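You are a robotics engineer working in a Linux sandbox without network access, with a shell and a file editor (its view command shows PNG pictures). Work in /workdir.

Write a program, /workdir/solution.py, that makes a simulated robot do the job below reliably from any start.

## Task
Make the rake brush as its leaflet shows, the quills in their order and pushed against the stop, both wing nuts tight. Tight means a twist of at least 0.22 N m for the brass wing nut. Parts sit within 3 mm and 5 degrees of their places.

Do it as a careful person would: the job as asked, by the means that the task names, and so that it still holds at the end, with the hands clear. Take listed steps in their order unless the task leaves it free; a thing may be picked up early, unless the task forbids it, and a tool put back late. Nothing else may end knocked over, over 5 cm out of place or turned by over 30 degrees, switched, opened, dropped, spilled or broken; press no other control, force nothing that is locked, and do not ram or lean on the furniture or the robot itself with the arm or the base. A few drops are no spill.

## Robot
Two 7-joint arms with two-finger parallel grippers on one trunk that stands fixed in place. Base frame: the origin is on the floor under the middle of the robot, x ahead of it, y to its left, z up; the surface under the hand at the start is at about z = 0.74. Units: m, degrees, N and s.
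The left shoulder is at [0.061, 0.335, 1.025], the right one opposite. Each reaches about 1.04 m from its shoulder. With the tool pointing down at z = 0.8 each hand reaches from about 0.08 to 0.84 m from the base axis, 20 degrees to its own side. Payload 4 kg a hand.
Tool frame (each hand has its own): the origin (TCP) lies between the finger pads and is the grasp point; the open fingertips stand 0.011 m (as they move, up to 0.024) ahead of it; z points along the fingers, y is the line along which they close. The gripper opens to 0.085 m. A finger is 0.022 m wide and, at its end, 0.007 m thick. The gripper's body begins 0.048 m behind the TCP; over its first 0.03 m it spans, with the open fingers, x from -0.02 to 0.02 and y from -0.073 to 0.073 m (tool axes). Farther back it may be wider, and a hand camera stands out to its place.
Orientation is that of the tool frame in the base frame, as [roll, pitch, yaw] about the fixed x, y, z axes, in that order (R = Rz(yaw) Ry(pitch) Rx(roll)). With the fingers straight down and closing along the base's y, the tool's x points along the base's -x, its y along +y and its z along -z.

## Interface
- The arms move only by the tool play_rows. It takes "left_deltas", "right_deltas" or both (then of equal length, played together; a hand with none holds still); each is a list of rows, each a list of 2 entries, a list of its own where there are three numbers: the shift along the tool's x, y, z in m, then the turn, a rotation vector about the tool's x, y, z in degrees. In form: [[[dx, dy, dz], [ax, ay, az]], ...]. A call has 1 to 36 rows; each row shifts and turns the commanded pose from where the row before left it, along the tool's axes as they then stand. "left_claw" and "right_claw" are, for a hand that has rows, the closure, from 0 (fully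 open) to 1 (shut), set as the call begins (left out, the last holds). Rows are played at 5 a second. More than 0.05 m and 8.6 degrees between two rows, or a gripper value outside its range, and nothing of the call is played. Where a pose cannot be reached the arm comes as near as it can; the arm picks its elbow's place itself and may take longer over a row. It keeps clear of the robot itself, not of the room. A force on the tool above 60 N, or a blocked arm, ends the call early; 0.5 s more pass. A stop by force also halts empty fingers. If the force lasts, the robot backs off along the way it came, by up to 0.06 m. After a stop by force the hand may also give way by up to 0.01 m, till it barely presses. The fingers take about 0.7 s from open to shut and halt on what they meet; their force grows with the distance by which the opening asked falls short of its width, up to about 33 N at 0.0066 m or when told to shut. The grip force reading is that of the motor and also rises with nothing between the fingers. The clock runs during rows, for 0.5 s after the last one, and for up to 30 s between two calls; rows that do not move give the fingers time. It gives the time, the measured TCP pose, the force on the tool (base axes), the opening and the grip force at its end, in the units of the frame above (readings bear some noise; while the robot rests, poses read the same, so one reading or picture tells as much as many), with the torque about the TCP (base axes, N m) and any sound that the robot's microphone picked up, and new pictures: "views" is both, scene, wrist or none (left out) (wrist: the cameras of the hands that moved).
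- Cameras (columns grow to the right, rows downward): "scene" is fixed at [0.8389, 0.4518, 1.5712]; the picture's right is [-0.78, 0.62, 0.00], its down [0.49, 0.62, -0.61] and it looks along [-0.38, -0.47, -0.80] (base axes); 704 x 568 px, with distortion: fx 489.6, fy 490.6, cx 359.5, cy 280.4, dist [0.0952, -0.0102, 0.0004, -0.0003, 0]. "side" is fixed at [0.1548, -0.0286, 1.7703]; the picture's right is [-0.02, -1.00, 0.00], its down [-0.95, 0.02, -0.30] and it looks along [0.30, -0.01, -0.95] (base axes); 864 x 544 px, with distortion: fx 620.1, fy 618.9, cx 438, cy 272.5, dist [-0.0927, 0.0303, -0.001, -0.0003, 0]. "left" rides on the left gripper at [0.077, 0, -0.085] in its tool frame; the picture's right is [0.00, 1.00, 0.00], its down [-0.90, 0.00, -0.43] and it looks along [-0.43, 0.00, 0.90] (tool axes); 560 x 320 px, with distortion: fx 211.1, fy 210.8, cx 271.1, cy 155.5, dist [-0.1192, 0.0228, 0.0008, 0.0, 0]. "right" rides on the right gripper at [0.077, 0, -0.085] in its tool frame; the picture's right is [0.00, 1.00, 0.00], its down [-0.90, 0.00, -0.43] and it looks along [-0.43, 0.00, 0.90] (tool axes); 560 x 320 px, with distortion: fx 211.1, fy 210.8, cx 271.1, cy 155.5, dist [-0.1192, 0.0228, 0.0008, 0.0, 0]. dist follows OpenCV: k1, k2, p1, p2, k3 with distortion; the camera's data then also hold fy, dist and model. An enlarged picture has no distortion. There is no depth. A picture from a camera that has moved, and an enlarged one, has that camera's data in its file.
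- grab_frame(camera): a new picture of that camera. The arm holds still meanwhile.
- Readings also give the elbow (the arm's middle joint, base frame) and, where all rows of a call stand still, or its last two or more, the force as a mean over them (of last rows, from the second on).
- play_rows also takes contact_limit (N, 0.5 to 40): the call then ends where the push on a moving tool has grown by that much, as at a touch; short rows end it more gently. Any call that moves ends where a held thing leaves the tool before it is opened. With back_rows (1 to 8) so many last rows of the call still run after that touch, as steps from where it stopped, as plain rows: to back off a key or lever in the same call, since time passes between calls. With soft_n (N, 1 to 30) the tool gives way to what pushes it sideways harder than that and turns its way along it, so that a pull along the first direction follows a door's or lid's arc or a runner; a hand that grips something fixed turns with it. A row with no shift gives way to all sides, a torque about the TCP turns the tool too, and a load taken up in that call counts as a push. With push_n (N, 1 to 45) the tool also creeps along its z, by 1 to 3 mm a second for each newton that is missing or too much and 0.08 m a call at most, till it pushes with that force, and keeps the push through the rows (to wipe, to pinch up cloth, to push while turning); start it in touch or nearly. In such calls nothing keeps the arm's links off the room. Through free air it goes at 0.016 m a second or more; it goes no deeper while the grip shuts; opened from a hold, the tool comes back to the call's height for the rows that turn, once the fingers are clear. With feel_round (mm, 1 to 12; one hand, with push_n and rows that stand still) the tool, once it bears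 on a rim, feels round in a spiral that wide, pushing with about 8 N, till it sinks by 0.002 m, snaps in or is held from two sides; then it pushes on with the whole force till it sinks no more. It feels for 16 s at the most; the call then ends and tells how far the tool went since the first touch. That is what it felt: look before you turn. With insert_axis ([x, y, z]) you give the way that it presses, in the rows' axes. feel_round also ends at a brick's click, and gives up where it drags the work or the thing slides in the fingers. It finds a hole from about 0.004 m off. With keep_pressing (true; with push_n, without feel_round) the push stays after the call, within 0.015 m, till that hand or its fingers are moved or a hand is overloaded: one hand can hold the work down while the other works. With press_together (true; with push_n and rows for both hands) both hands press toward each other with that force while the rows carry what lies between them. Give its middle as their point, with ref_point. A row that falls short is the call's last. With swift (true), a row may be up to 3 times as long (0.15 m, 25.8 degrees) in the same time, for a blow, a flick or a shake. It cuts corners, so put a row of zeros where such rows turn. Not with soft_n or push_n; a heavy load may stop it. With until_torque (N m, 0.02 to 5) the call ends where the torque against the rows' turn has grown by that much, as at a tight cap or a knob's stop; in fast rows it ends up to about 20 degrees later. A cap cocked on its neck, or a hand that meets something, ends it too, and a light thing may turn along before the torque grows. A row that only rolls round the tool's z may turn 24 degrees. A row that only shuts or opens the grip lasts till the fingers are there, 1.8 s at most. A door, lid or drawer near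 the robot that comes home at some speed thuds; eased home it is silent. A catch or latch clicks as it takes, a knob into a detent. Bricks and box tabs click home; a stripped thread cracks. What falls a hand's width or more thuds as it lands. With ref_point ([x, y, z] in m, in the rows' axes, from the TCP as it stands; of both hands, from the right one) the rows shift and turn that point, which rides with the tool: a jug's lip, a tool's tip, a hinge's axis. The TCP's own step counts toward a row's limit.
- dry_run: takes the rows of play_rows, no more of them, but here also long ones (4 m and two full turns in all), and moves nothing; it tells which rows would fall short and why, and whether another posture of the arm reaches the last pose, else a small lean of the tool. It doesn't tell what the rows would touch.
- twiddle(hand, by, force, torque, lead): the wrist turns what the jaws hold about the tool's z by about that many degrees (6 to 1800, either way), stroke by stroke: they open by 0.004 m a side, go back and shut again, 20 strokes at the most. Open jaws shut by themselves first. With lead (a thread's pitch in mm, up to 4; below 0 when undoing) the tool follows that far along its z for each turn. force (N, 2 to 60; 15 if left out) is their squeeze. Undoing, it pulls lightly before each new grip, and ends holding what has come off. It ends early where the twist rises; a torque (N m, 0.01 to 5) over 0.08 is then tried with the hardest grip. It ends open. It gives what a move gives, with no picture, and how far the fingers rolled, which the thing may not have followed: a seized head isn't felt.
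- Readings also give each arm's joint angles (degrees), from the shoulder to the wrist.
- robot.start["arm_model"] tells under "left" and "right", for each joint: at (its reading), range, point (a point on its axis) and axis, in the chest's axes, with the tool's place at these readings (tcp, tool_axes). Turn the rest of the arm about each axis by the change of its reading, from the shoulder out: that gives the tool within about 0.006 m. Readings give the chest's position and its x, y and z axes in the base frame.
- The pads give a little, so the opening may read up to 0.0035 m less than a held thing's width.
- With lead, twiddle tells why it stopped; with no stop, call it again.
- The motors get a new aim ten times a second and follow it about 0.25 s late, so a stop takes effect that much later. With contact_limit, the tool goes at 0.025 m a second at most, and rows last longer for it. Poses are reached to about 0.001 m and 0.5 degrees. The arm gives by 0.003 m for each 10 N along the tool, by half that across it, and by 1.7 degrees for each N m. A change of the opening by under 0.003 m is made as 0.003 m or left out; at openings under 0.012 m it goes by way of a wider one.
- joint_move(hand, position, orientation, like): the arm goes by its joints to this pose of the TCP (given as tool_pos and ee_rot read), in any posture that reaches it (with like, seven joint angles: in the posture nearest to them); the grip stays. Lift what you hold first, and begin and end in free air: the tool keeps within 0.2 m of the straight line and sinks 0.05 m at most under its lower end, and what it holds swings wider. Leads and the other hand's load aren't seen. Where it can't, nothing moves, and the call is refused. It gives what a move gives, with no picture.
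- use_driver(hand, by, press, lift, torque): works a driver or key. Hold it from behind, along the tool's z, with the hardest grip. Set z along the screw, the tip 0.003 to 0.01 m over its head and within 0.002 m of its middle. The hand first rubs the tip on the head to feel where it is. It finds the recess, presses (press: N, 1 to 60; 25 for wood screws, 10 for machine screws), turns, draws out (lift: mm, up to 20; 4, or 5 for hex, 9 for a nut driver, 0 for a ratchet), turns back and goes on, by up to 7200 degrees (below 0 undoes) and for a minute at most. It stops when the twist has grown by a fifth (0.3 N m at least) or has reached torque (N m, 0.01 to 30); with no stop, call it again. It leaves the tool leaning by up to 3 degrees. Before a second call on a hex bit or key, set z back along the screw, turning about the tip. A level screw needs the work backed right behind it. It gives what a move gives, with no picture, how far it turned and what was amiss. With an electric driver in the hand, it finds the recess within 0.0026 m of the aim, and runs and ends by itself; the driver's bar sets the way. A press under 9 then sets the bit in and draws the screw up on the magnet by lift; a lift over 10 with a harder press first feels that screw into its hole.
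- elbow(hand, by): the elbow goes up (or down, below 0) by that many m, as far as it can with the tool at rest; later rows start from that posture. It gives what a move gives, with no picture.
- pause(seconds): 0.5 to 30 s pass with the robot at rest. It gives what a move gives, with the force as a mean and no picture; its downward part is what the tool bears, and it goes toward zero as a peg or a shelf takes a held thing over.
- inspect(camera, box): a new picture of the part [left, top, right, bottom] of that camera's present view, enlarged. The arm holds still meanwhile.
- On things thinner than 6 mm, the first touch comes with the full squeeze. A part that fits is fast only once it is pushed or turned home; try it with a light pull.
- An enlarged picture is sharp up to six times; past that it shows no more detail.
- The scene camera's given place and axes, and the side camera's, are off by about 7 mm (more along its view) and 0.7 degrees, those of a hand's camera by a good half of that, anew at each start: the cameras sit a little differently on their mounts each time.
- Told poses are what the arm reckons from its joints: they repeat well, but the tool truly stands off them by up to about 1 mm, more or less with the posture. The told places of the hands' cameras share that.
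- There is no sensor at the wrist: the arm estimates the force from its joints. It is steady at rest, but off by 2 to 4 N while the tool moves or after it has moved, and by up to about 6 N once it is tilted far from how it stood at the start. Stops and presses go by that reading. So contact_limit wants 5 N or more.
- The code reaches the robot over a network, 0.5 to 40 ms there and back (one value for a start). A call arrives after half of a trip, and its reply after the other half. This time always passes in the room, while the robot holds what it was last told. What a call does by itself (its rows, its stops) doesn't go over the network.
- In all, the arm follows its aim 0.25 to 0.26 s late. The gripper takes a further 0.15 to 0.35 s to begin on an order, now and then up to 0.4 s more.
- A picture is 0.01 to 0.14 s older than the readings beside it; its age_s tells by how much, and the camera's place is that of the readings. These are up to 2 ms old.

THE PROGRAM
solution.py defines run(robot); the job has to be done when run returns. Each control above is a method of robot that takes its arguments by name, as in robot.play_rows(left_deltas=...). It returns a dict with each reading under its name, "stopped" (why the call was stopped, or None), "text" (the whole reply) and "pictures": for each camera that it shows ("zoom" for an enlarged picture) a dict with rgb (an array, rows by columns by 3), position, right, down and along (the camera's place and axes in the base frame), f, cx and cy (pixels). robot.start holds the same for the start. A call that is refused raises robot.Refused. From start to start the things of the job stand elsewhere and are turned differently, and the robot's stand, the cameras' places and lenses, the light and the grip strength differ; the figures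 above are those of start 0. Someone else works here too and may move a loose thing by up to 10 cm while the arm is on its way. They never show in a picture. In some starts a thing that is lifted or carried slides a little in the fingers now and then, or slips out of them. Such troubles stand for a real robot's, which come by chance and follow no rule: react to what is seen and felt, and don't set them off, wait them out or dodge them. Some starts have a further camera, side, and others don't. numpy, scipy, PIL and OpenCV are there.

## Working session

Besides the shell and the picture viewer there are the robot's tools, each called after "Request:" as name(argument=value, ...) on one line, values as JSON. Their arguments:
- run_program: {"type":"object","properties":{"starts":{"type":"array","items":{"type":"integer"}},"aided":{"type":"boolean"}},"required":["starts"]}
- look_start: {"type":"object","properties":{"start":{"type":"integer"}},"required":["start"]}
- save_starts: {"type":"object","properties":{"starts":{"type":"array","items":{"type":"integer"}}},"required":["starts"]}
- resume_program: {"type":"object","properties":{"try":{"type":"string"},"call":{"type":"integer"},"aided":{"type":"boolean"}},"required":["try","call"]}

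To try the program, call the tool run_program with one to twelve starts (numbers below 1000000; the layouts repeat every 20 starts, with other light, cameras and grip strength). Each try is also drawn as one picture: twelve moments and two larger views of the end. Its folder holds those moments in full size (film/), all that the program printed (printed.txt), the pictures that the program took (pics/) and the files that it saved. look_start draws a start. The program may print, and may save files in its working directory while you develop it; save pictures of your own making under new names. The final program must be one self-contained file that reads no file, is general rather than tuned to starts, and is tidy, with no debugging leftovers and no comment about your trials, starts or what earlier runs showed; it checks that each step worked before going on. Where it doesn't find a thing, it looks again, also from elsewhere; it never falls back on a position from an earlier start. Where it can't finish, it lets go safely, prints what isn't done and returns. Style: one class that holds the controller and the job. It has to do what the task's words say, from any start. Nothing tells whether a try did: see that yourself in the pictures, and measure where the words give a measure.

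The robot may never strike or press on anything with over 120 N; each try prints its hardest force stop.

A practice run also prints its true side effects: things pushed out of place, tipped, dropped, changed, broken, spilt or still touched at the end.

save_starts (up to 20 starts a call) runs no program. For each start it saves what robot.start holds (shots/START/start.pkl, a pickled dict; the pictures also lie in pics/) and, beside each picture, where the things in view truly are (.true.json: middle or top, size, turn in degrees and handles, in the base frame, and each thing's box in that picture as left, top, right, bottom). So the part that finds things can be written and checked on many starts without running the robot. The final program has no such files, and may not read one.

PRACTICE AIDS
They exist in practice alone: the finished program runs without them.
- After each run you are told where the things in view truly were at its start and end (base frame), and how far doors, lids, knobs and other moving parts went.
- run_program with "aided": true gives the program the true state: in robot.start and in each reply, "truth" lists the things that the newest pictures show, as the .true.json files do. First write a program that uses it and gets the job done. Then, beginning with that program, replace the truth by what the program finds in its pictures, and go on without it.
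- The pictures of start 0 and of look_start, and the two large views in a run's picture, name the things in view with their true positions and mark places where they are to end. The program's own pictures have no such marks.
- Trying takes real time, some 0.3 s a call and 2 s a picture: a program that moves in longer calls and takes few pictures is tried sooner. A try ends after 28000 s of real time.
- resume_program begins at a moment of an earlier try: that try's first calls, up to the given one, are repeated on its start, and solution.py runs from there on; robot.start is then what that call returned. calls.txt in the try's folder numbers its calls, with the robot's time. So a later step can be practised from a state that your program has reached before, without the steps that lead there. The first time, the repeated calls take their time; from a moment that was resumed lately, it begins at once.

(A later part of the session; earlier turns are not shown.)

```bash
cd /workdir && ls && wc -l src/*.py dev/*.py && cat src/a_head.py
```

```text
build.sh
cal_ds.pkl
dev
fit0.py
last.sh
lib0.py
mont.py
ortho0.py
pics
runs
shots
solution.py
src
start0
truth_tab.py
truth_tab2.py
v
z0.npy
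  431 src/a_head.py
  407 src/b_job.py
   55 dev/ba.py
   37 dev/collect.py
   70 dev/collect2.py
  167 dev/core.py
    4 dev/data.py
   76 dev/debug.py
   26 dev/env.py
   21 dev/m1.py
   22 dev/m2.py
   58 dev/m3.py
    4 dev/r1.py
    9 dev/t1.py
    8 dev/t10.py
    6 dev/t11.py
   13 dev/t12.py
   15 dev/t13.py
   13 dev/t14.py
   20 dev/t15.py
    7 dev/t16.py
   15 dev/t2.py
   40 dev/t3.py
   14 dev/t4.py
   19 dev/t5.py
   32 dev/t6.py
   23 dev/t7.py
    9 dev/t8.py
   17 dev/t9.py
   23 dev/tools.py
  134 dev/vis.py
 1795 total
"""Makes the rake brush: seven quills, the cork strip, the red clamp bar and two wing nuts.

Things are found with the hand cameras, first roughly on a plan of the table top, then exactly by
fitting their outlines to close pictures. Every step is looked at afterwards and redone if need be.
Poses are 4 x 4 matrices in the base frame, in metres and degrees; shapes are given in millimetres.
"""
import itertools
from types import SimpleNamespace

import cv2
import numpy as np
from scipy.spatial.transform import Rotation

MM = 0.001
TABLE = 0.74
UP = np.array([0.0, 0.0, 1.0])
SIDE = {"left": 1, "right": -1}
OTHER = {"left": "right", "right": "left"}
JAW = 0.085
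STILL = [[0, 0, 0], [0, 0, 0]]
TRAVEL_HEIGHT = TABLE + 0.09

PLAN_CELL = 2 * MM
PLAN_CORNER = np.array([0.16, -0.56])
PLAN_SHAPE = (370, 560)


# Poses

def wrap(angle, period=360.0):
    return (angle + period / 2) % period - period / 2


def frame(origin=(0, 0, 0), yaw=0.0, pitch=0.0):
    pose = np.eye(4)
    pose[:3, :3] = Rotation.from_euler("ZY", [yaw, pitch], degrees=True).as_matrix()
    pose[:3, 3] = origin
    return pose


def nudge(step):
    """The pose of a shift followed by a rotation vector, six numbers in all."""
    pose = np.eye(4)
    pose[:3, :3] = Rotation.from_rotvec(step[3:6], degrees=True).as_matrix()
    pose[:3, 3] = step[:3]
    return pose


def gap(start, end):
    """The step that leads from one pose to another, in the axes of the first."""
    change = np.linalg.inv(start) @ end
    return np.r_[change[:3, 3], Rotation.from_matrix(change[:3, :3]).as_rotvec(degrees=True)]


def carry(pose, points):
    return np.asarray(points, float) @ pose[:3, :3].T + pose[:3, 3]


def placed(thing, pose):
    return [carry(pose, solid) for solid in thing.solids]


def raised(pose, height):
    return frame(height * UP) @ pose


def distance(one, other):
    """How far apart two poses are, seen from above."""
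    return np.linalg.norm(one[:2, 3] - other[:2, 3])


def yaw_of(pose):
    return np.degrees(np.arctan2(-pose[0, 1], pose[1, 1]))


def lean_of(pose):
    return np.degrees(np.arcsin(pose[2, 0]))


def hand_pose(tcp, yaw, lean=0.0):
    """Fingers down. At yaw 0 the camera is on the robot's side; a lean above 0 lifts the camera."""
    return frame(tcp, yaw, lean) @ np.diag([-1.0, 1.0, -1.0, 1.0])


def tip_reach(opening):
    """How far the fingertips stand ahead of the TCP."""
    return MM * np.interp(opening / MM, [17, 26, 34, 43, 51, 68, 85], [24.2, 23.8, 23.2, 22.0, 20.8, 16.9, 11.3])


def pinch(tips, yaw, opening, lean=0.0):
    """The hand's pose that has the middle between the fingertips at tips."""
    return hand_pose(tips, yaw, lean) @ frame(-tip_reach(opening) * UP)


def arm_vector(hand, tool):
    """From the shoulder to the wrist."""
    return tool[:3, 3] - 0.309 * tool[:3, 2] - (0.061, 0.335 * SIDE[hand], 1.025)


def easy_yaw(hand, yaw):
    """Of yaw and its opposite, the one nearer to the middle of the wrist's range."""
    return wrap(yaw - 155 * SIDE[hand], 180) + 155 * SIDE[hand]


# Parts: each is a list of convex solids with their colours

def block(xs, ys, zs):
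    return MM * np.array(list(itertools.product(xs, ys, zs)), float)


def rod(axis, *rings, at=(0, 0)):
    """A round solid along an axis, from (place, radius) pairs."""
    angles = np.linspace(0, 2 * np.pi, 24, endpoint=False)
    circle = np.c_[np.cos(angles), np.sin(angles)]
    return MM * np.vstack([np.insert(at + radius * circle, axis, place, axis=1) for place, radius in rings])


def finger_solids(opening):
    half, tip = opening / 2 / MM, tip_reach(opening) / MM
    solids = [block((-22, 22), (-45, 45), (-80, -46))]
    for side in (-1, 1):
        solids.append(block((-12, 12), (side * (half - 0.7), side * (half + 14)), (tip - 40, tip + 1)))
        solids.append(np.vstack([block((-16, 16), (side * (half - 1), side * (half + 27)), (tip - 55, tip - 37)),
                                 block((-21, 21), (side * 5, side * 72), (-70,))]))
    return solids


def part(name, solids, colours, marks, edged, level, spread, period=360):
    """marks: the groups of solids that give it away on the plan; edged: how many solids have a sharp outline;
    level: how high its origin usually lies; spread: how far it may be off a pose from the plan (mm, degrees)."""
    return SimpleNamespace(name=name, solids=solids, colours=colours, marks=marks, edged=edged, level=level * MM,
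                           spread=spread, period=period)


# Ranges of log(red / green) and log(blue / green), taken relative to the table top.
TABLE_TINT = (-0.08, 0.24, -0.1, 0.07)
WOOD_TINT = (0.17, 9, -9, 9)
CORK_TINT = (0.28, 0.56, -0.52, -0.255)
RED_TINT = (0.53, 9, -0.12, 9)
CANE_TINT = (0.05, 0.235, -9, -0.02)
TWINE_TINT = (0.225, 0.42, -0.4, -0.08)
BRASS_TINT = (0.1, 0.6, -9, -0.26)
TUFT_TINTS = {"pine": (0.5, 9, -9, -0.14), "flax": (0.19, 0.46, -9, -0.3), "iris": (-9, 0.04, -9, -0.11),
              "coconut": (0.2, 0.55, -0.16, 0.14)}

# The paddle's origin is on the table between the studs; x runs along the head and y towards the tufts.
STUDS = (-100, 100)
STUD_TOP = 48
HEAD = block((-112, 112), (-37.3, 33.2), (0.5, 10))
HANDLE = MM * np.array([(side * x, y, z) for side in (-1, 1) for z in (3, 14.5)
                        for x, y in ((11.2, -37), (15, -141.3), (9.2, -158), (4.6, -161.7))])
STOP = block((-90, 90), (-37, -31.5), (10, 20))
TRIM = [block((-90, 90), (24, 30), (10, 18))] + [rod(2, (10, 3), (STUD_TOP, 3), at=(x, 0)) for x in STUDS]
PADDLE = part("paddle", [HEAD, HANDLE, STOP] + TRIM, [WOOD_TINT] * 6,
              [[0], [1]], 3, 0, (5, 5, 0, 0, 0, 3))

# A quill's origin is the middle of its butt; x runs towards the tuft.
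QUILL_SOLIDS = [rod(0, (0, 5), (1, 6), (70.3, 6)), rod(0, (70.3, 7.3), (85.5, 7.3)), rod(0, (87, 6.5), (124, 9))]
QUILLS = {kind: part(kind + " quill", QUILL_SOLIDS, [CANE_TINT, TWINE_TINT, tint], [[0], [2]], 2, 12, (5, 5, 6, 0, 3, 4))
          for kind, tint in TUFT_TINTS.items()}
ORDER = ("pine", "flax", "iris", "coconut", "iris", "flax", "pine")
SLOTS = [frame(MM * np.array([x, -31.3, 16]), 90) for x in range(-78, 79, 26)]

# A strip's origin is the middle of its underside.
CORK = part("cork strip", [block((-112, 112), (-11, 11), (0, 6))], [CORK_TINT], [[0]], 1, 12, (5, 5, 10, 0, 4, 3), 180)
BAR = part("red clamp bar", [block((-112, 112), (-11, 11), (0, 12))], [RED_TINT], [[0]], 1, 4, (5, 5, 10, 0, 4, 3), 180)

# A nut's origin is the middle of its base, with the wings along y. Its bore runs along z, or along x when it lies.
WING = ((6, 2), (12, 4.2), (17, 11.2), (16.4, 17), (11.2, 18), (6, 10))
NUT_SOLIDS = [rod(2, (0, 6.6), (0.4, 7), (9.6, 7), (10, 6.6))] + [
    MM * np.array([(x, side * y, z) for x in (-1.5, 1.5) for y, z in WING]) for side in (-1, 1)]
NUT = part("wing nut", NUT_SOLIDS, [BRASS_TINT] * 3, [[0, 1, 2]], 3, 0, (4, 4, 0, 0, 0, 10), 180)
LYING_NUT = part("wing nut", [solid[:, ::-1] for solid in NUT_SOLIDS], [BRASS_TINT] * 3, [[0, 1, 2]], 3, 7,
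                 (4, 4, 0, 5, 0, 10))


# Pictures

def camera_pose(picture):
    pose = np.eye(4)
    axes = np.stack([picture["right"], picture["down"], picture["along"]], 1)
    pose[:3, :3] = Rotation.from_matrix(axes).as_matrix()
    pose[:3, 3] = picture["position"]
    return pose


def project(view, points):
    local = (np.asarray(points) - view.pose[:3, 3]) @ view.pose[:3, :3]
    return view.f * local[..., :2] / np.maximum(local[..., 2:], 1e-3) + view.centre


def sample(image, pixels):
    pixels = pixels.astype(np.float32)
    return cv2.remap(image, pixels[..., 0], pixels[..., 1], cv2.INTER_LINEAR)


def fill(shape, outlines, grow=0):
    """A mask of the convex hulls of some sets of pixels, grown by so many pixels."""
    mask = np.zeros(shape[:2], np.uint8)
    for pixels in outlines:
        cv2.fillConvexPoly(mask, cv2.convexHull(np.round(16 * pixels.clip(-1e4, 1e4)).astype(np.int32)), 1, shift=4)
    return cv2.dilate(mask, cv2.getStructuringElement(cv2.MORPH_ELLIPSE, (2 * grow + 1, 2 * grow + 1))) > 0


def chroma(rgb):
    light = np.log(cv2.GaussianBlur(rgb.astype(np.float32), (0, 0), 0.6) + 4)
    return light[..., ::2] - light[..., 1:2]


def table_chroma(rgb):
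    values = chroma(rgb).reshape(-1, 2)
    rough = np.median(values[values.sum(1) < np.percentile(values.sum(1), 35)], axis=0)
    return np.median(values[np.linalg.norm(values - rough, axis=1) < 0.08], axis=0)


def tint_of(rgb, table):
    """Each pixel's hue relative to the table. Wood and brass that glare are given their hue back."""
    tint = chroma(rgb) - table
    tint[..., 0] = np.where(rgb[..., 0] >= 250, np.maximum(tint[..., 0], 0.32), tint[..., 0])
    tint[..., 1] = np.where(rgb[..., 1] >= 246, np.minimum(tint[..., 1], -0.4), tint[..., 1])
    return tint


def likeness(tint, colour):
    """1 well inside a colour's range, 0 well outside."""
    red, blue = tint[..., 0], tint[..., 1]
    depth = np.minimum.reduce([red - colour[0], colour[1] - red, blue - colour[2], colour[3] - blue])
    return np.clip(0.5 + depth / 0.08, 0, 1)


def unhidden(view, hidden=()):
    """1 where neither the fingers nor the hidden solids are in the picture."""
    solids = [carry(view.tool, solid) for solid in finger_solids(view.opening)] + list(hidden)
    return 1 - fill(view.tint.shape, [project(view, solid) for solid in solids], 1).astype(np.float32)


def outline(view, thing, pose):
    """Points along the thing's outline, in its own frame, with their outward normals in the picture and their solids."""
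    hulls, points, normals, owners = [], [], [], []
    for i, solid in enumerate(thing.solids):
        pixels = project(view, carry(pose, solid))
        order = cv2.convexHull(pixels.astype(np.float32), returnPoints=False).ravel()
        sides = np.roll(pixels[order], -1, 0) - pixels[order]
        lengths = np.maximum(np.linalg.norm(sides, axis=1), 1e-9)
        outward = sides[:, ::-1] * (1, -1) / lengths[:, None]
        hulls.append((pixels[order], outward))
        if i < thing.edged:
            run = np.r_[0, np.cumsum(lengths)]
            at = np.arange(2, run[-1], max(4, run[-1] / 600))
            k = np.searchsorted(run, at) - 1
            share = ((at - run[k]) / lengths[k])[:, None]
            points.append(solid[order[k]] * (1 - share) + solid[np.roll(order, -1)[k]] * share)
            normals.append(outward[k])
            owners.append(np.full(len(k), i))
    points, normals, owners = np.vstack(points), np.vstack(normals), np.concatenate(owners)
    beside = project(view, carry(pose, points)) + 2 * normals
    keep = np.ones(len(points), bool)
    for i, (corners, outward) in enumerate(hulls):
        covers = np.array([j < i or (j > i and thing.colours[j] == thing.colours[i]) for j in range(thing.edged)])
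        keep &= ~covers[owners] | (((beside[:, None] - corners) * outward).sum(2).max(1) > 0.5)
    return points[keep], normals[keep], owners[keep]


def find_edges(view, thing, pose, reach, clear):
    """Where the picture shows the thing's outline, within reach (mm) of where pose puts it."""
    points, normals, owners = outline(view, thing, pose)
    pixels = project(view, carry(pose, points))
    if not len(points):
        return SimpleNamespace(points=points, normals=normals, pixels=pixels, shown=0, scale=1.0)
    scale = MM * view.f / np.linalg.norm(carry(pose, points.mean(0)) - view.pose[:3, 3])
    span = max(int(reach * scale), 2)
    offsets = np.arange(-span - 3, span + 4)
    lines = pixels[:, None] + offsets[:, None] * normals[:, None]
    usable = cv2.erode(sample(clear, lines), np.ones((1, 7), np.uint8)) > 0.99
    tints = sample(view.tint, lines)
    inside = likeness(tints, np.array(thing.colours, np.float32)[owners].T[..., None])
    drop = cv2.filter2D(inside, -1, np.array([[1, 2, 2, 0, -2, -2, -1]]) / 5) * usable
    best = 3 + (drop * (1 - 0.3 * (offsets / span) ** 2))[:, 3:-3].argmax(1)
    each = np.arange(len(points))
    found = usable[:, span + 3] & (drop[each, best] > 0.3)
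    across = sample(view.rgb, lines)[each[:, None], best[:, None] + np.arange(-3, 4)] + 1.0
    beyond = across[:, -1:] / np.linalg.norm(across[:, -1:], axis=2, keepdims=True)
    foreign = across - beyond * (across * beyond).sum(2, keepdims=True)
    filled = (foreign * foreign[:, :1]).sum(2) / ((foreign[:, :1] ** 2).sum(2) + 1e-9)
    edge = pixels + (offsets[best] - 3.5 + filled.clip(0, 1).sum(1))[:, None] * normals
    return SimpleNamespace(points=points[found], normals=normals[found], pixels=edge[found],
                           shown=usable[:, span + 3].sum(), scale=scale)


def align(views, thing, place, count, reaches, hidden=()):
    """Finds the count numbers, each of the order of 1, for which place(numbers) puts the thing's outline on its
    edges in the views. Returns them and, for each view, the share of the outline that is matched."""
    def errors(numbers):
        pose = place(numbers)
        return [((project(view, carry(pose, e.points)) - e.pixels) * e.normals).sum(1) for view, e in zip(views, edges)]

    numbers = np.zeros(count)
    clear = [unhidden(view, hidden) for view in views]
    for reach in reaches:
        pose = place(numbers)
        edges = [find_edges(view, thing, pose, reach, mask) for view, mask in zip(views, clear)]
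        slack = np.concatenate([np.full(len(e.points), max(0.7, reach * e.scale / 3)) for e in edges])
        for _ in range(4):
            now = np.concatenate(errors(numbers))
            slopes = np.stack([np.concatenate(errors(numbers + step)) - now for step in 1e-3 * np.eye(count)]) / 1e-3
            weighted = slopes * 0.25 / (1 + (now / slack) ** 2)
            numbers = numbers - np.linalg.solve(weighted @ slopes.T + np.eye(count), weighted @ now + numbers)
    return numbers, [(np.abs(error) < max(1.5, 0.6 * e.scale)).sum() / max(e.shown, 30)
                     for error, e in zip(errors(numbers), edges)]


def fit(views, thing, guess, spread=None, hidden=(), reaches=(6, 4, 2, 1.2)):
    """The thing's pose near guess, and how well the worst of the views bears it out (0 to 1)."""
    spread = np.array(spread or thing.spread) * (MM, MM, MM, 1, 1, 1)
    numbers, shares = align(views, thing, lambda numbers: guess @ nudge(numbers * spread), 6, reaches, hidden)
    return guess @ nudge(numbers * spread), min(shares)


def fit_mount(views, paddle):
    """How a camera truly sits on its mount, from several views of the paddle; also the paddle and the match."""
    def place(numbers):
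        for view in views:
            view.pose = view.told @ nudge(numbers[:6] * spread[:6])
        return paddle @ frame((*(numbers * spread)[6:8], 0), numbers[8] * spread[8])

    spread = np.array([5 * MM, 5 * MM, 5 * MM, 0.6, 0.6, 0.6, 10 * MM, 10 * MM, 5])
    numbers, shares = align(views, PADDLE, place, 9, (12, 8, 4, 2, 1.2, 1.2))
    return nudge(numbers[:6] * spread[:6]), place(numbers), min(shares)


# The plan: the table top's tint as seen from straight above, NaN where it has not been seen

def cells(points):
    """Column and row on the plan."""
    return ((np.asarray(points)[..., :2] - PLAN_CORNER) / PLAN_CELL)[..., ::-1]


def draw_plan(plan, views):
    """Enters some views on the plan, taking each cell from the one that looks down on it most steeply."""
    ground = PLAN_CORNER + PLAN_CELL * np.moveaxis(np.indices(PLAN_SHAPE), 0, -1)
    points = np.dstack([ground, np.full(PLAN_SHAPE, TABLE + 13 * MM)])
    best = np.full(PLAN_SHAPE, 0.65)
    for view in views:
        pixels = project(view, points)
        rays = view.pose[:3, 3] - points
        steepness = rays[..., 2] / np.linalg.norm(rays, axis=2) * (sample(unhidden(view), pixels) > 0.99)
        plan[steepness > best] = sample(view.tint, pixels)[steepness > best]
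        best = np.maximum(best, steepness)


def match(plan, thing, near=None):
    """The places on the plan, or on the part of it near a pose, that look like the thing: (score, pose), best first."""
    radius = int(np.linalg.norm(np.vstack(thing.solids)[:, :2], axis=1).max() / PLAN_CELL) + 6
    size = (2 * radius + 1,) * 2
    low, high = np.zeros(2, int), PLAN_SHAPE
    if near is not None:
        middle = cells(near[:3, 3])[::-1].astype(int)
        low, high = (middle - radius - 10).clip(0), middle + radius + 10
    window = plan[low[0]:high[0], low[1]:high[1]]
    layers = [np.nan_to_num(2 * likeness(window, thing.colours[mark[0]]) - 1) for mark in thing.marks]
    best, heading = np.zeros(window.shape[:2], np.float32), np.zeros(window.shape[:2])
    for yaw in range(0, thing.period, 4 if radius > 30 else 10):
        shapes = [carry(frame(yaw=yaw), solid)[:, 1::-1] / PLAN_CELL + radius for solid in thing.solids]
        score = 1.0
        for mark, layer in zip(thing.marks, layers):
            inside = fill(size, [shapes[i] for i in mark])
            around = fill(size, [shapes[i] for i in mark], 4) & ~fill(size, shapes, 1)
            kernel = (inside / inside.sum() - around / around.sum()) / 2
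            score = np.minimum(score, cv2.filter2D(layer, -1, kernel, borderType=cv2.BORDER_CONSTANT))
        heading[score > best] = yaw
        best = np.maximum(best, score)
    peaks = np.argwhere((best > 0.3) & (best == cv2.dilate(best, np.ones((15, 15), np.uint8))))
    found = [(best[i, j], frame((*(PLAN_CORNER + PLAN_CELL * (low + (i, j))), TABLE + thing.level), heading[i, j]))
             for i, j in peaks]
    if near is not None:
        found = [(score, pose) for score, pose in found if distance(pose, near) < 20 * MM]
    return sorted(found, key=lambda item: -item[0])


def erase(plan, solids):
    plan[fill(PLAN_SHAPE, [cells(solid) for solid in solids], 2)] = 0


def clutter(plan, pose):
    """How much of a small ring around a pose is not bare table."""
    ring = carry(pose, rod(2, (0, 28)))
    return 1 - np.nan_to_num(likeness(sample(plan, cells(ring)[None]), TABLE_TINT)).mean()


def free_room(plan, ignored=()):
    """For each cell of the plan, the distance to the nearest thing on the table or to its edge. Stains do not count."""
    taken = (np.nan_to_num(likeness(plan, TABLE_TINT)) < 0.5) & ~fill(PLAN_SHAPE, [cells(solid) for solid in ignored], 2)
    _, patches = cv2.connectedComponents(cv2.medianBlur(taken.astype(np.uint8), 3))
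    brass = np.bincount(patches.ravel(), (likeness(plan, BRASS_TINT) > 0.5).ravel())
    solid = (np.bincount(patches.ravel()) > 80) | (brass > 8)
    return PLAN_CELL * cv2.distanceTransform(((patches == 0) | ~solid[patches]).astype(np.uint8), cv2.DIST_L2, 3)


def room_at(room, points):
    return sample(room, cells(points))


def grid(xs, ys, step=8):
    """Points all over a rectangle given in millimetres."""
    counts = [int(abs(high - low) / step) + 2 for low, high in (xs, ys)]
    return block(np.linspace(*xs, counts[0]), np.linspace(*ys, counts[1]), (0,))


PADDLE_GROUND = np.vstack([grid((-112, 112), (-37, 33)), grid((-15, 15), (-162, -37))])
WORK_GROUND = np.vstack([grid((-88, 88), (33, 102)), grid((-28, 28), (-140, -110))])


def work_place(room, paddle):
    """Where the paddle should lie: with room for the tufts, in easy reach of both arms, and little moved."""
    shifts = grid((-200, 200), (-200, 200), 10)
    shifts -= shifts[np.linalg.norm(shifts, axis=1).argmin()]
    origins = paddle[:3, 3] + shifts
    stretch = np.max([np.linalg.norm(origins[:, :2] - (0.061, 0.335 * SIDE[hand]), axis=1) - reach
                      for hand, reach in (("left", 0.66), ("right", 0.63))], axis=0)
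    options = []
    for turn in range(-180, 180, 5):
        turned = frame(yaw=yaw_of(paddle) + turn)
        own, work = (room_at(room, origins[:, None] + carry(turned, ground)).min(1)
                     for ground in (PADDLE_GROUND, WORK_GROUND))
        moved = np.linalg.norm(shifts, axis=1) / 0.1 + abs(turn) / 90
        costs = (moved + 2 * (moved > 0) + (stretch.clip(0) / 0.015) ** 2 + ((0.43 - origins[:, 0]).clip(0) / 0.02) ** 2
                 + (max(0, abs(wrap(yaw_of(turned) + 90)) - 15) / 25) ** 2
                 + ((0.018 - own).clip(0) / 0.007) ** 2 + ((0.024 - work).clip(0) / 0.008) ** 2
                 + 1000 * (np.minimum(own, work) < 3 * MM))
        options.append((costs.min(), frame(origins[costs.argmin()]) @ turned))
    return min(options, key=lambda option: option[0])[1]
```

```bash
cd /workdir && cat src/b_job.py
```

```text
class RakeBrushMaker:
    """Drives both arms through the leaflet's steps. A step that has not worked raises RuntimeError and is redone."""

    def __init__(self, robot):
        self.robot = robot
        self.readings = robot.start
        self.aim = {hand: self.tool(hand) for hand in SIDE}
        self.lens = {hand: robot.start["pictures"][hand] for hand in SIDE}
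        self.mount = {hand: np.linalg.inv(self.tool(hand)) @ camera_pose(self.lens[hand]) for hand in SIDE}
        self.mount_error = {hand: np.eye(4) for hand in SIDE}
        self.table_hue = {}
        self.plan = np.full((*PLAN_SHAPE, 2), np.nan, np.float32)
        self.at_home = set()
        self.loads = {}
        self.paddle = None
        self.seated = {}

    # Moving

    def tool(self, hand):
        pose = np.eye(4)
        pose[:3, :3] = Rotation.from_euler("xyz", self.readings[hand + "_ee_rot"], degrees=True).as_matrix()
        pose[:3, 3] = self.readings[hand + "_tool_pos"]
        return pose

    def opening(self, hand):
        return self.readings[hand + "_opening"]

    def turn_to(self, hand, goal):
        """The turn about the vertical that leads to goal and keeps the last joint off its limits."""
        bearings = [np.degrees(np.arctan2(*arm_vector(hand, pose)[1::-1])) for pose in (self.aim[hand], goal)]

        def cost(turn):
            wrist = self.readings[hand + "_joint angles"][6] - SIDE[hand] * (turn - bearings[1] + bearings[0])
            return abs(turn) + 20 * max(0, abs(wrist) - 150)

        short = wrap(yaw_of(goal) - yaw_of(self.aim[hand]))
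        return min((short, short - 360, short + 360), key=cost)

    def rows(self, hand, goals, step):
        rows, last, yaw = [], self.aim[hand], yaw_of(self.aim[hand])
        for goal in goals:
            start = np.r_[last[:3, 3], yaw, lean_of(last)]
            turn = wrap(yaw_of(goal) - yaw)
            yaw = yaw + turn if abs(turn) < 20 else yaw_of(self.aim[hand]) + self.turn_to(hand, goal)
            way = np.r_[goal[:3, 3], yaw, lean_of(goal)] - start
            count = int(np.ceil(max(np.linalg.norm(way[:3]) / step, np.linalg.norm(way[3:]) / 8, 1e-6)))
            for i in range(1, count + 1):
                at = start + way * i / count
                pose = hand_pose(at[:3], *at[3:])
                row = gap(last, pose)
                rows.append([row[:3].tolist(), row[3:].tolist()])
                last = pose
        return rows

    def play(self, hand, rows, opening=None, **options):
        """Plays any number of rows and follows the commanded pose. Returns why the robot stopped, if it did."""
        self.at_home.discard(hand)
        if opening is not None:
            options[hand + "_claw"] = float(np.clip(1 - opening / JAW, 0, 1))
        for first in range(0, len(rows), 36):
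            self.readings = self.robot.play_rows(**{hand + "_deltas": rows[first:first + 36]}, **options)
            for shift, turn in rows[first:first + 36]:
                self.aim[hand] = self.aim[hand] @ nudge(np.r_[shift, turn])
            miss = gap(self.aim[hand], self.tool(hand))
            astray = np.linalg.norm(miss[:3]) > 1.5 * MM or np.linalg.norm(miss[3:]) > 0.5
            self.aim[hand] = self.aim[hand] @ nudge(miss * (1.0 if self.readings["stopped"] or astray else 0.3))
            if self.readings["stopped"]:
                break
        return self.readings["stopped"]

    def move(self, hand, *goals, step=0.04, slack=4 * MM, **options):
        stopped = self.play(hand, self.rows(hand, goals, step) + [STILL], **options)
        if stopped:
            raise RuntimeError(stopped)
        if np.linalg.norm(gap(goals[-1], self.tool(hand))[:3]) > slack:
            raise RuntimeError(f"the {hand} hand fell short of its aim")

    def hop(self, hand, goal, **options):
        """Goes to goal by way of a height that clears everything on the table."""
        self.go_home(OTHER[hand])
        start = self.aim[hand]
        height = max(start[2, 3], goal[2, 3], TRAVEL_HEIGHT)
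        self.move(hand, raised(start, height - start[2, 3]), raised(goal, height - goal[2, 3]), goal, **options)

    def set_opening(self, hand, opening):
        self.play(hand, [STILL], opening=opening)

    def go_home(self, hand):
        """Parks an arm at its side, always in the same posture. An arm that holds something stays."""
        if hand in self.at_home or hand in self.loads:
            return
        if self.aim[hand][2, 3] < 0.9:
            self.move(hand, raised(self.aim[hand], 0.9 - self.aim[hand][2, 3]), slack=0.05)
        self.readings = self.robot.joint_move(hand=hand, position=[0.42, 0.48 * SIDE[hand], 1.0],
                                              orientation=[180, 0, -60 * SIDE[hand]], like=[-30, 15, -20, 100, 10, 65, 80])
        self.aim[hand] = self.tool(hand)
        if self.readings["stopped"]:
            raise RuntimeError(self.readings["stopped"])
        self.at_home.add(hand)

    # Looking

    def look(self, hand, point, width):
        """An enlarged picture around a point, taking in about the given width there."""
        lens = self.lens[hand]
        size = np.array(lens["rgb"].shape[1::-1])
        local = carry(np.linalg.inv(self.tool(hand) @ self.mount[hand] @ self.mount_error[hand]), point)
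        optics = np.array([[lens["f"], 0, lens["cx"]], [0, lens["f"], lens["cy"]], [0, 0, 1]])
        middle = cv2.projectPoints(local[None], np.zeros(3), np.zeros(3), optics, np.array(lens["dist"]))[0].ravel()
        half = size / 2 * np.clip(lens["f"] * width / local[2] / size[0], 1 / 6, 1)
        middle = np.clip(middle, half, size - half)
        box = [int(round(edge)) for edge in (*(middle - half), *(middle + half))]
        picture = self.robot.inspect(camera=hand, box=box)["pictures"]["zoom"]
        if hand not in self.table_hue:
            self.table_hue[hand] = table_chroma(picture["rgb"])
        told = camera_pose(picture)
        return SimpleNamespace(hand=hand, rgb=picture["rgb"], tint=tint_of(picture["rgb"], self.table_hue[hand]), told=told,
                               pose=told @ self.mount_error[hand], f=picture["f"], tool=self.tool(hand),
                               centre=np.array([picture["cx"], picture["cy"]]), opening=self.opening(hand))

    def look_down(self, hand, point, height, yaw, width, aside=0.0, opening=JAW):
        """A picture of a point from above, or from as near to there as the arm reaches."""
        pose = hand_pose(point, yaw, 10)
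        pose[:3, 3] += height * UP + aside * pose[:3, 1] - pose[:3, :3] @ self.mount[hand][:3, 3]
        arm = arm_vector(hand, pose)
        span = np.linalg.norm(arm[:2])
        pose[:2, 3] -= arm[:2] / span * max(0, span - np.sqrt(0.7 ** 2 - arm[2] ** 2))
        self.hop(hand, pose, opening=opening, slack=0.05)
        return self.look(hand, point, width)

    def survey(self):
        views = [self.look_down(hand, (x, 0.17 * SIDE[hand], TABLE), 0.4, 180, 0.66)
                 for hand in SIDE for x in (0.42, 0.66)]
        draw_plan(self.plan, views)
        return views

    def calibrate(self, hand):
        """Finds how the hand's camera sits on its mount by looking at the paddle from several sides."""
        middle = carry(self.paddle, (0, -0.02, 0.01))
        views = [self.look_down(hand, middle, height, yaw * SIDE[hand], 0.36, aside)
                 for height, yaw, aside in ((0.28, 90, 0), (0.2, 180, 0.09), (0.2, 180, -0.09), (0.2, 270, 0))]
        error, paddle, share = fit_mount(views, self.paddle)
        if share < 0.6:
            raise RuntimeError("the views of the paddle do not agree")
        self.mount_error[hand], self.paddle = error, paddle

    def load_solids(self, skip=None):
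        """The solids of what has been put on the paddle."""
        return [carry(self.paddle @ place, solid) for key, (thing, place) in self.seated.items() if key != skip
                for solid in thing.solids]

    def fit_paddle(self, view, hidden=()):
        paddle, share = fit([view], PADDLE, self.paddle, hidden=self.load_solids() + list(hidden))
        if share < 0.55:
            raise RuntimeError("the paddle is not where it was")
        self.paddle = paddle

    def find_paddle(self):
        found = match(self.plan, PADDLE)
        if not found or found[0][0] < 0.45:
            raise RuntimeError("the paddle is not to be seen")
        self.paddle = found[0][1]

    def look_at_paddle(self, hand):
        view = self.look_down(hand, carry(self.paddle, (0, 0.01, 0.012)), 0.2, yaw_of(self.paddle) - 90, 0.3)
        draw_plan(self.plan, [view])
        self.fit_paddle(view)
        return view

    def find(self, hand, shapes, near, hand_yaw):
        """Looks closely at the likely places on the plan, the nearest first, till one shows the thing in one of
        its shapes. Returns that shape, its pose and the view."""
        small = shapes[0] is NUT
        plan = self.plan.copy()
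        for thing, place in self.seated.values():
            if thing is shapes[0] or (small and thing.name.endswith("quill")):
                erase(plan, placed(thing, self.paddle @ place))
        found = [(distance(pose, near) + 10 * max(0, 0.55 - score) + 0.5 * small * clutter(plan, pose), shape, pose)
                 for shape in shapes for score, pose in match(plan, shape)]
        for _ in range(3):
            if not found:
                break
            _, shape, guess = min(found, key=lambda item: item[0])
            found = [item for item in found if distance(item[2], guess) > 20 * MM]
            corners = np.vstack(shape.solids)
            length = np.ptp(corners, axis=0).max()
            view = self.look_down(hand, carry(guess, (corners.min(0) + corners.max(0)) / 2), max(0.19, 1.2 * length),
                                  hand_yaw(guess), 0.07 + 1.9 * length, aside=0.06 * SIDE[hand])
            draw_plan(self.plan, [view])
            fits = [(shape, *fit([view], shape, pose)) for shape in shapes for _, pose in match(self.plan, shape, guess)[:2]]
            if fits and max(share for *_, share in fits) > 0.55:
                shape, pose, _ = max(fits, key=lambda item: item[2])
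                return shape, pose, view
        raise RuntimeError(f"the {shapes[0].name} is not to be seen")

    # Handling

    def approach(self, hand, thing, pose, view, grasp_of, opening, width):
        """Goes to just above a thing and returns its pose, measured from there and in the earlier view."""
        grasp = grasp_of(pose)
        self.hop(hand, raised(grasp, 35 * MM), opening=opening)
        close = self.look(hand, carry(grasp, (0.03 if thing.name != "wing nut" else 0, 0, 0.024)), width)
        pose, share = fit([view, close], thing, pose, spread=np.maximum(thing.spread, (0, 0, 5, 0, 0, 0)).tolist())
        if share < 0.5:
            raise RuntimeError(f"the {thing.name} is not where it was")
        return pose

    def take(self, hand, thing, pose, grasp, width):
        """Goes down to grasp and shuts on a thing of the given width."""
        self.move(hand, raised(grasp, 25 * MM), grasp, step=0.01, contact_limit=12)
        self.set_opening(hand, 0)
        self.loads[hand] = SimpleNamespace(thing=thing, grip=np.linalg.inv(self.tool(hand)) @ pose, taken_at=self.tool(hand))
        erase(self.plan, placed(thing, pose))
        if not -4.5 * MM < self.opening(hand) - width < 2 * MM:
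            raise RuntimeError(f"the {thing.name} is not well between the fingers")

    def release(self, hand, opening):
        self.set_opening(hand, opening)
        self.loads.pop(hand, None)
        self.move(hand, raised(self.aim[hand], 30 * MM), step=0.02)

    def line_up(self, hand, place, spread, point, width):
        """From one picture of the load and the paddle, the hand's pose that has the load at a place on the paddle."""
        load = self.loads[hand]
        view = self.look(hand, point, width)
        pose, share = fit([view], load.thing, view.tool @ load.grip, spread)
        if share < 0.5:
            raise RuntimeError(f"the {load.thing.name} has shifted in the hand")
        load.grip = np.linalg.inv(view.tool) @ pose
        self.fit_paddle(view, [carry(pose, solid) for solid in load.thing.solids])
        return self.paddle @ place @ np.linalg.inv(load.grip)

    def let_go(self, hand):
        """Sets down what the hand still holds where it was taken, and frees the hand."""
        load = self.loads.get(hand)
        if load is None:
            return
        if self.opening(hand) > 2 * MM and np.abs(gap(load.taken_at, self.tool(hand))[:3]).max() > 3 * MM:
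            try:
                self.hop(hand, raised(load.taken_at, 20 * MM), step=0.03)
                self.play(hand, self.rows(hand, [load.taken_at], 0.004), contact_limit=7)
            except RuntimeError as trouble:
                print(f"While putting the {load.thing.name} back: {trouble}")
        self.release(hand, self.opening(hand) + 6 * MM)

    # The steps

    def get_bearings(self):
        views = self.survey()
        self.find_paddle()
        for hand in ("right", "left"):
            self.calibrate(hand)
        for view in views:
            view.pose = view.told @ self.mount_error[view.hand]
        draw_plan(self.plan, views)

    def make_room(self):
        """Shifts the paddle if the tufts would lie on something or an arm could not reach it."""
        room = free_room(self.plan, [carry(self.paddle, solid) for solid in PADDLE.solids])
        goal = work_place(room, self.paddle)
        way = gap(self.paddle, goal)
        if np.linalg.norm(way[:3]) < 15 * MM and abs(way[5]) < 7:
            return
        hand = "left" if self.paddle[1, 3] + goal[1, 3] > 0 else "right"
        self.look_at_paddle(hand)
        yaw = easy_yaw(hand, yaw_of(self.paddle) + 90 + way[5] / 2) - way[5] / 2
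        grasp = pinch(carry(self.paddle, (0, -0.054, 0.003)), yaw, 24 * MM)
        self.hop(hand, raised(grasp, 45 * MM), opening=42 * MM)
        self.take(hand, PADDLE, self.paddle, grasp, 24 * MM)
        swept = [carry(self.paddle @ nudge(way * share), PADDLE_GROUND) for share in np.linspace(0.1, 1, 19)]
        height = (4 if room_at(room, np.array(swept)).min() > 4 * MM else 32) * MM
        end = goal @ np.linalg.inv(self.loads[hand].grip)
        self.move(hand, raised(grasp, height), step=0.02)
        self.move(hand, raised(end, height), step=0.02)
        self.play(hand, self.rows(hand, [end], 0.005), contact_limit=10)
        self.release(hand, 42 * MM)
        self.paddle = goal
        self.look_at_paddle(hand)
        draw_plan(self.plan, [self.look_down(hand, carry(goal, (0, -0.03, 0)), 0.36, 180, 0.66)])

    def quill_error(self, view, slot):
        """How far the quill in a slot is off its place (along, across, up), or None if it is not there."""
        place = self.paddle @ SLOTS[slot]
        pose, share = fit([view], QUILLS[ORDER[slot]], place, (4, 2, 0, 0, 0, 2))
        return gap(place, pose) if share > 0.5 else None

    def lay_quill(self, slot):
        hand, quill = "right", QUILLS[ORDER[slot]]

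        def grasp_of(pose):
            return pinch(carry(pose, (43.5 * MM, 0, -3.5 * MM)), yaw_of(pose) + 180, 12 * MM)

        _, pose, view = self.find(hand, [quill], self.paddle @ SLOTS[slot], lambda pose: yaw_of(pose) + 180)
        pose = self.approach(hand, quill, pose, view, grasp_of, 22 * MM, 0.24)
        pose = frame(pose[:3, 3] + 43.5 * MM * pose[2, 0] * UP, yaw_of(pose))
        self.take(hand, quill, pose, grasp_of(pose), 12 * MM)
        goal = self.paddle @ SLOTS[slot] @ np.linalg.inv(self.loads[hand].grip)
        self.hop(hand, raised(goal, 22 * MM), step=0.03)
        goal = self.line_up(hand, SLOTS[slot], (4, 2, 0, 0, 0, 2), carry(goal, (0.02, 0, 0.012)), 0.26)
        way = [raised(goal, up * MM) @ frame((ahead * MM, 0, 0)) for ahead, up in ((3, 15), (3, 6.5), (-1.2, 6.5), (-1.8, 0.8))]
        self.move(hand, *way[:3], step=0.005, contact_limit=15)
        self.play(hand, self.rows(hand, way[3:], 0.002), contact_limit=6)
        self.release(hand, 16 * MM)
        self.seated[slot] = (quill, SLOTS[slot])
        error = self.quill_error(self.look_at_paddle(hand), slot)
        print("quill", slot, None if error is None else np.round(error * (1e3, 1e3, 1e3, 1, 1, 1), 1))

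    def lay_strip(self, strip, level):
        hand, place = "left", frame((0, 0, level * MM))

        def grasp_of(pose):
            yaw = easy_yaw(hand, yaw_of(pose))
            return pinch(carry(frame(pose[:3, 3], yaw), (-18 * MM, 0, (1 if strip is CORK else 3) * MM)), yaw, 22 * MM)

        _, pose, view = self.find(hand, [strip], self.paddle, lambda pose: easy_yaw(hand, yaw_of(pose)))
        pose = self.approach(hand, strip, pose, view, grasp_of, 34 * MM, 0.5)
        self.take(hand, strip, pose, grasp_of(pose), 22 * MM)
        grip = self.loads[hand].grip
        place = min((place, place @ frame(yaw=180)),
                    key=lambda place: abs(wrap(yaw_of(self.paddle @ place @ np.linalg.inv(grip)) - 155 * SIDE[hand])))
        goal = self.paddle @ place @ np.linalg.inv(grip)
        self.hop(hand, raised(goal, (STUD_TOP + 10 - level) * MM), step=0.03)
        for height in (STUD_TOP + 3 - level, 2):
            goal = self.line_up(hand, place, (4, 2, 2, 0, 2, 2), carry(goal, (0.03, 0, 0.024)), 0.5)
            self.move(hand, raised(goal, height * MM), step=0.005, contact_limit=10)
        self.release(hand, 30 * MM)
        self.seated[strip.name] = (strip, place)
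        view = self.look_at_paddle(hand)
        pose, share = fit([view], strip, self.paddle @ place, (4, 4, 4, 0, 3, 2))
        print(strip.name, share, np.round(gap(self.paddle @ place, pose) * (1e3, 1e3, 1e3, 1, 1, 1), 1))

    def stand_nut(self, hand, pose, view):
        """Takes a lying nut by its wing tips and tips it over onto its base, on a free spot beside the handle."""
        def grasp_of(pose):
            return pinch(carry(pose, (13 * MM, 0, 0)) - 2.7 * MM * UP, yaw_of(pose) + 180, 34 * MM, -15)

        pose = self.approach(hand, LYING_NUT, pose, view, grasp_of, 46 * MM, 0.1)
        pose[2, 3] = TABLE + 7 * MM
        self.take(hand, LYING_NUT, pose, grasp_of(pose), 34 * MM)
        room = free_room(self.plan, [carry(pose, solid) for solid in LYING_NUT.solids])
        yaw = yaw_of(self.paddle) + 90 + 90 * SIDE[hand]
        spots = carry(self.paddle, grid((-60 * SIDE[hand], -240 * SIDE[hand]), (-95, -240)))
        cramped = np.array([0.33 - np.linalg.norm(arm_vector(hand, hand_pose(spot, yaw, 55))) for spot in spots])
        costs = (np.linalg.norm(spots - pose[:3, 3], axis=1) + 30 * (0.05 - room_at(room, spots[None])[0]).clip(0)
                 + 10 * cramped.clip(0))
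        spot = spots[costs.argmin()]
        goal = hand_pose((0, 0, 0), yaw, 55)
        nut = goal @ self.loads[hand].grip
        goal[:3, 3] = spot - nut[:3, 3] + (1 * MM + nut[2, 3] - placed(LYING_NUT, nut)[0][:, 2].min()) * UP
        self.hop(hand, hand_pose(spot + 0.08 * UP, yaw), step=0.03)
        self.move(hand, raised(goal, 30 * MM), step=0.03)
        self.move(hand, goal, step=0.005, contact_limit=12)
        self.release(hand, 46 * MM)
        return frame(spot, yaw_of(goal))

    def start_nut(self, hand):
        near = self.paddle @ frame((-0.1 * SIDE[hand], -0.15, 0))
        shape, pose, view = self.find(hand, [NUT, LYING_NUT], near, lambda pose: 180)
        if shape is LYING_NUT:
            spot = self.stand_nut(hand, pose, view)
            draw_plan(self.plan, [self.look_down(hand, spot[:3, 3], 0.19, yaw_of(spot), 0.3)])
            shape, pose, view = self.find(hand, [NUT, LYING_NUT], spot, lambda pose: easy_yaw(hand, yaw_of(pose)))

        def grasp_of(pose):
            return pinch(carry(pose, (0, 0, 7 * MM)), easy_yaw(hand, yaw_of(pose)), 34 * MM)

        pose = self.approach(hand, NUT, pose, view, grasp_of, 46 * MM, 0.1)
        pose[2, 3] = TABLE
        self.take(hand, NUT, pose, grasp_of(pose), 34 * MM)
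        grip = self.loads[hand].grip
        place = min((frame((-0.1 * SIDE[hand], 0, STUD_TOP * MM), yaw) for yaw in (90, 270)),
                    key=lambda place: abs(wrap(yaw_of(self.paddle @ place @ np.linalg.inv(grip)) - 180)))
        goal = self.paddle @ place @ np.linalg.inv(grip)
        self.hop(hand, raised(goal, 14 * MM), step=0.03)
        for height in (4, 2):
            goal = self.line_up(hand, place, (4, 4, 0, 0, 0, 6), carry(goal, (0, 0, 0.035)), 0.22)
            self.move(hand, raised(goal, height * MM), step=0.005, contact_limit=10)
        self.look(hand, carry(goal, (0, 0, 0.03)), 0.06)
        self.goal = goal
        self.fit_nut()

    def fit_nut(self):
        pass

    def attempt(self, step, *arguments):
        for _ in range(1):
            try:
                return step(*arguments)
            except (RuntimeError, self.robot.Refused) as trouble:
                print(f"Setback: {trouble}")
                raise

    def run(self):
        self.attempt(self.get_bearings)
        self.attempt(self.make_room)
        for slot in range(7):
            self.attempt(self.lay_quill, slot)
        self.attempt(self.lay_strip, CORK, 22)
        self.attempt(self.lay_strip, BAR, 28)
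        self.attempt(self.start_nut, "left")


def run(robot):
    RakeBrushMaker(robot).run()
```

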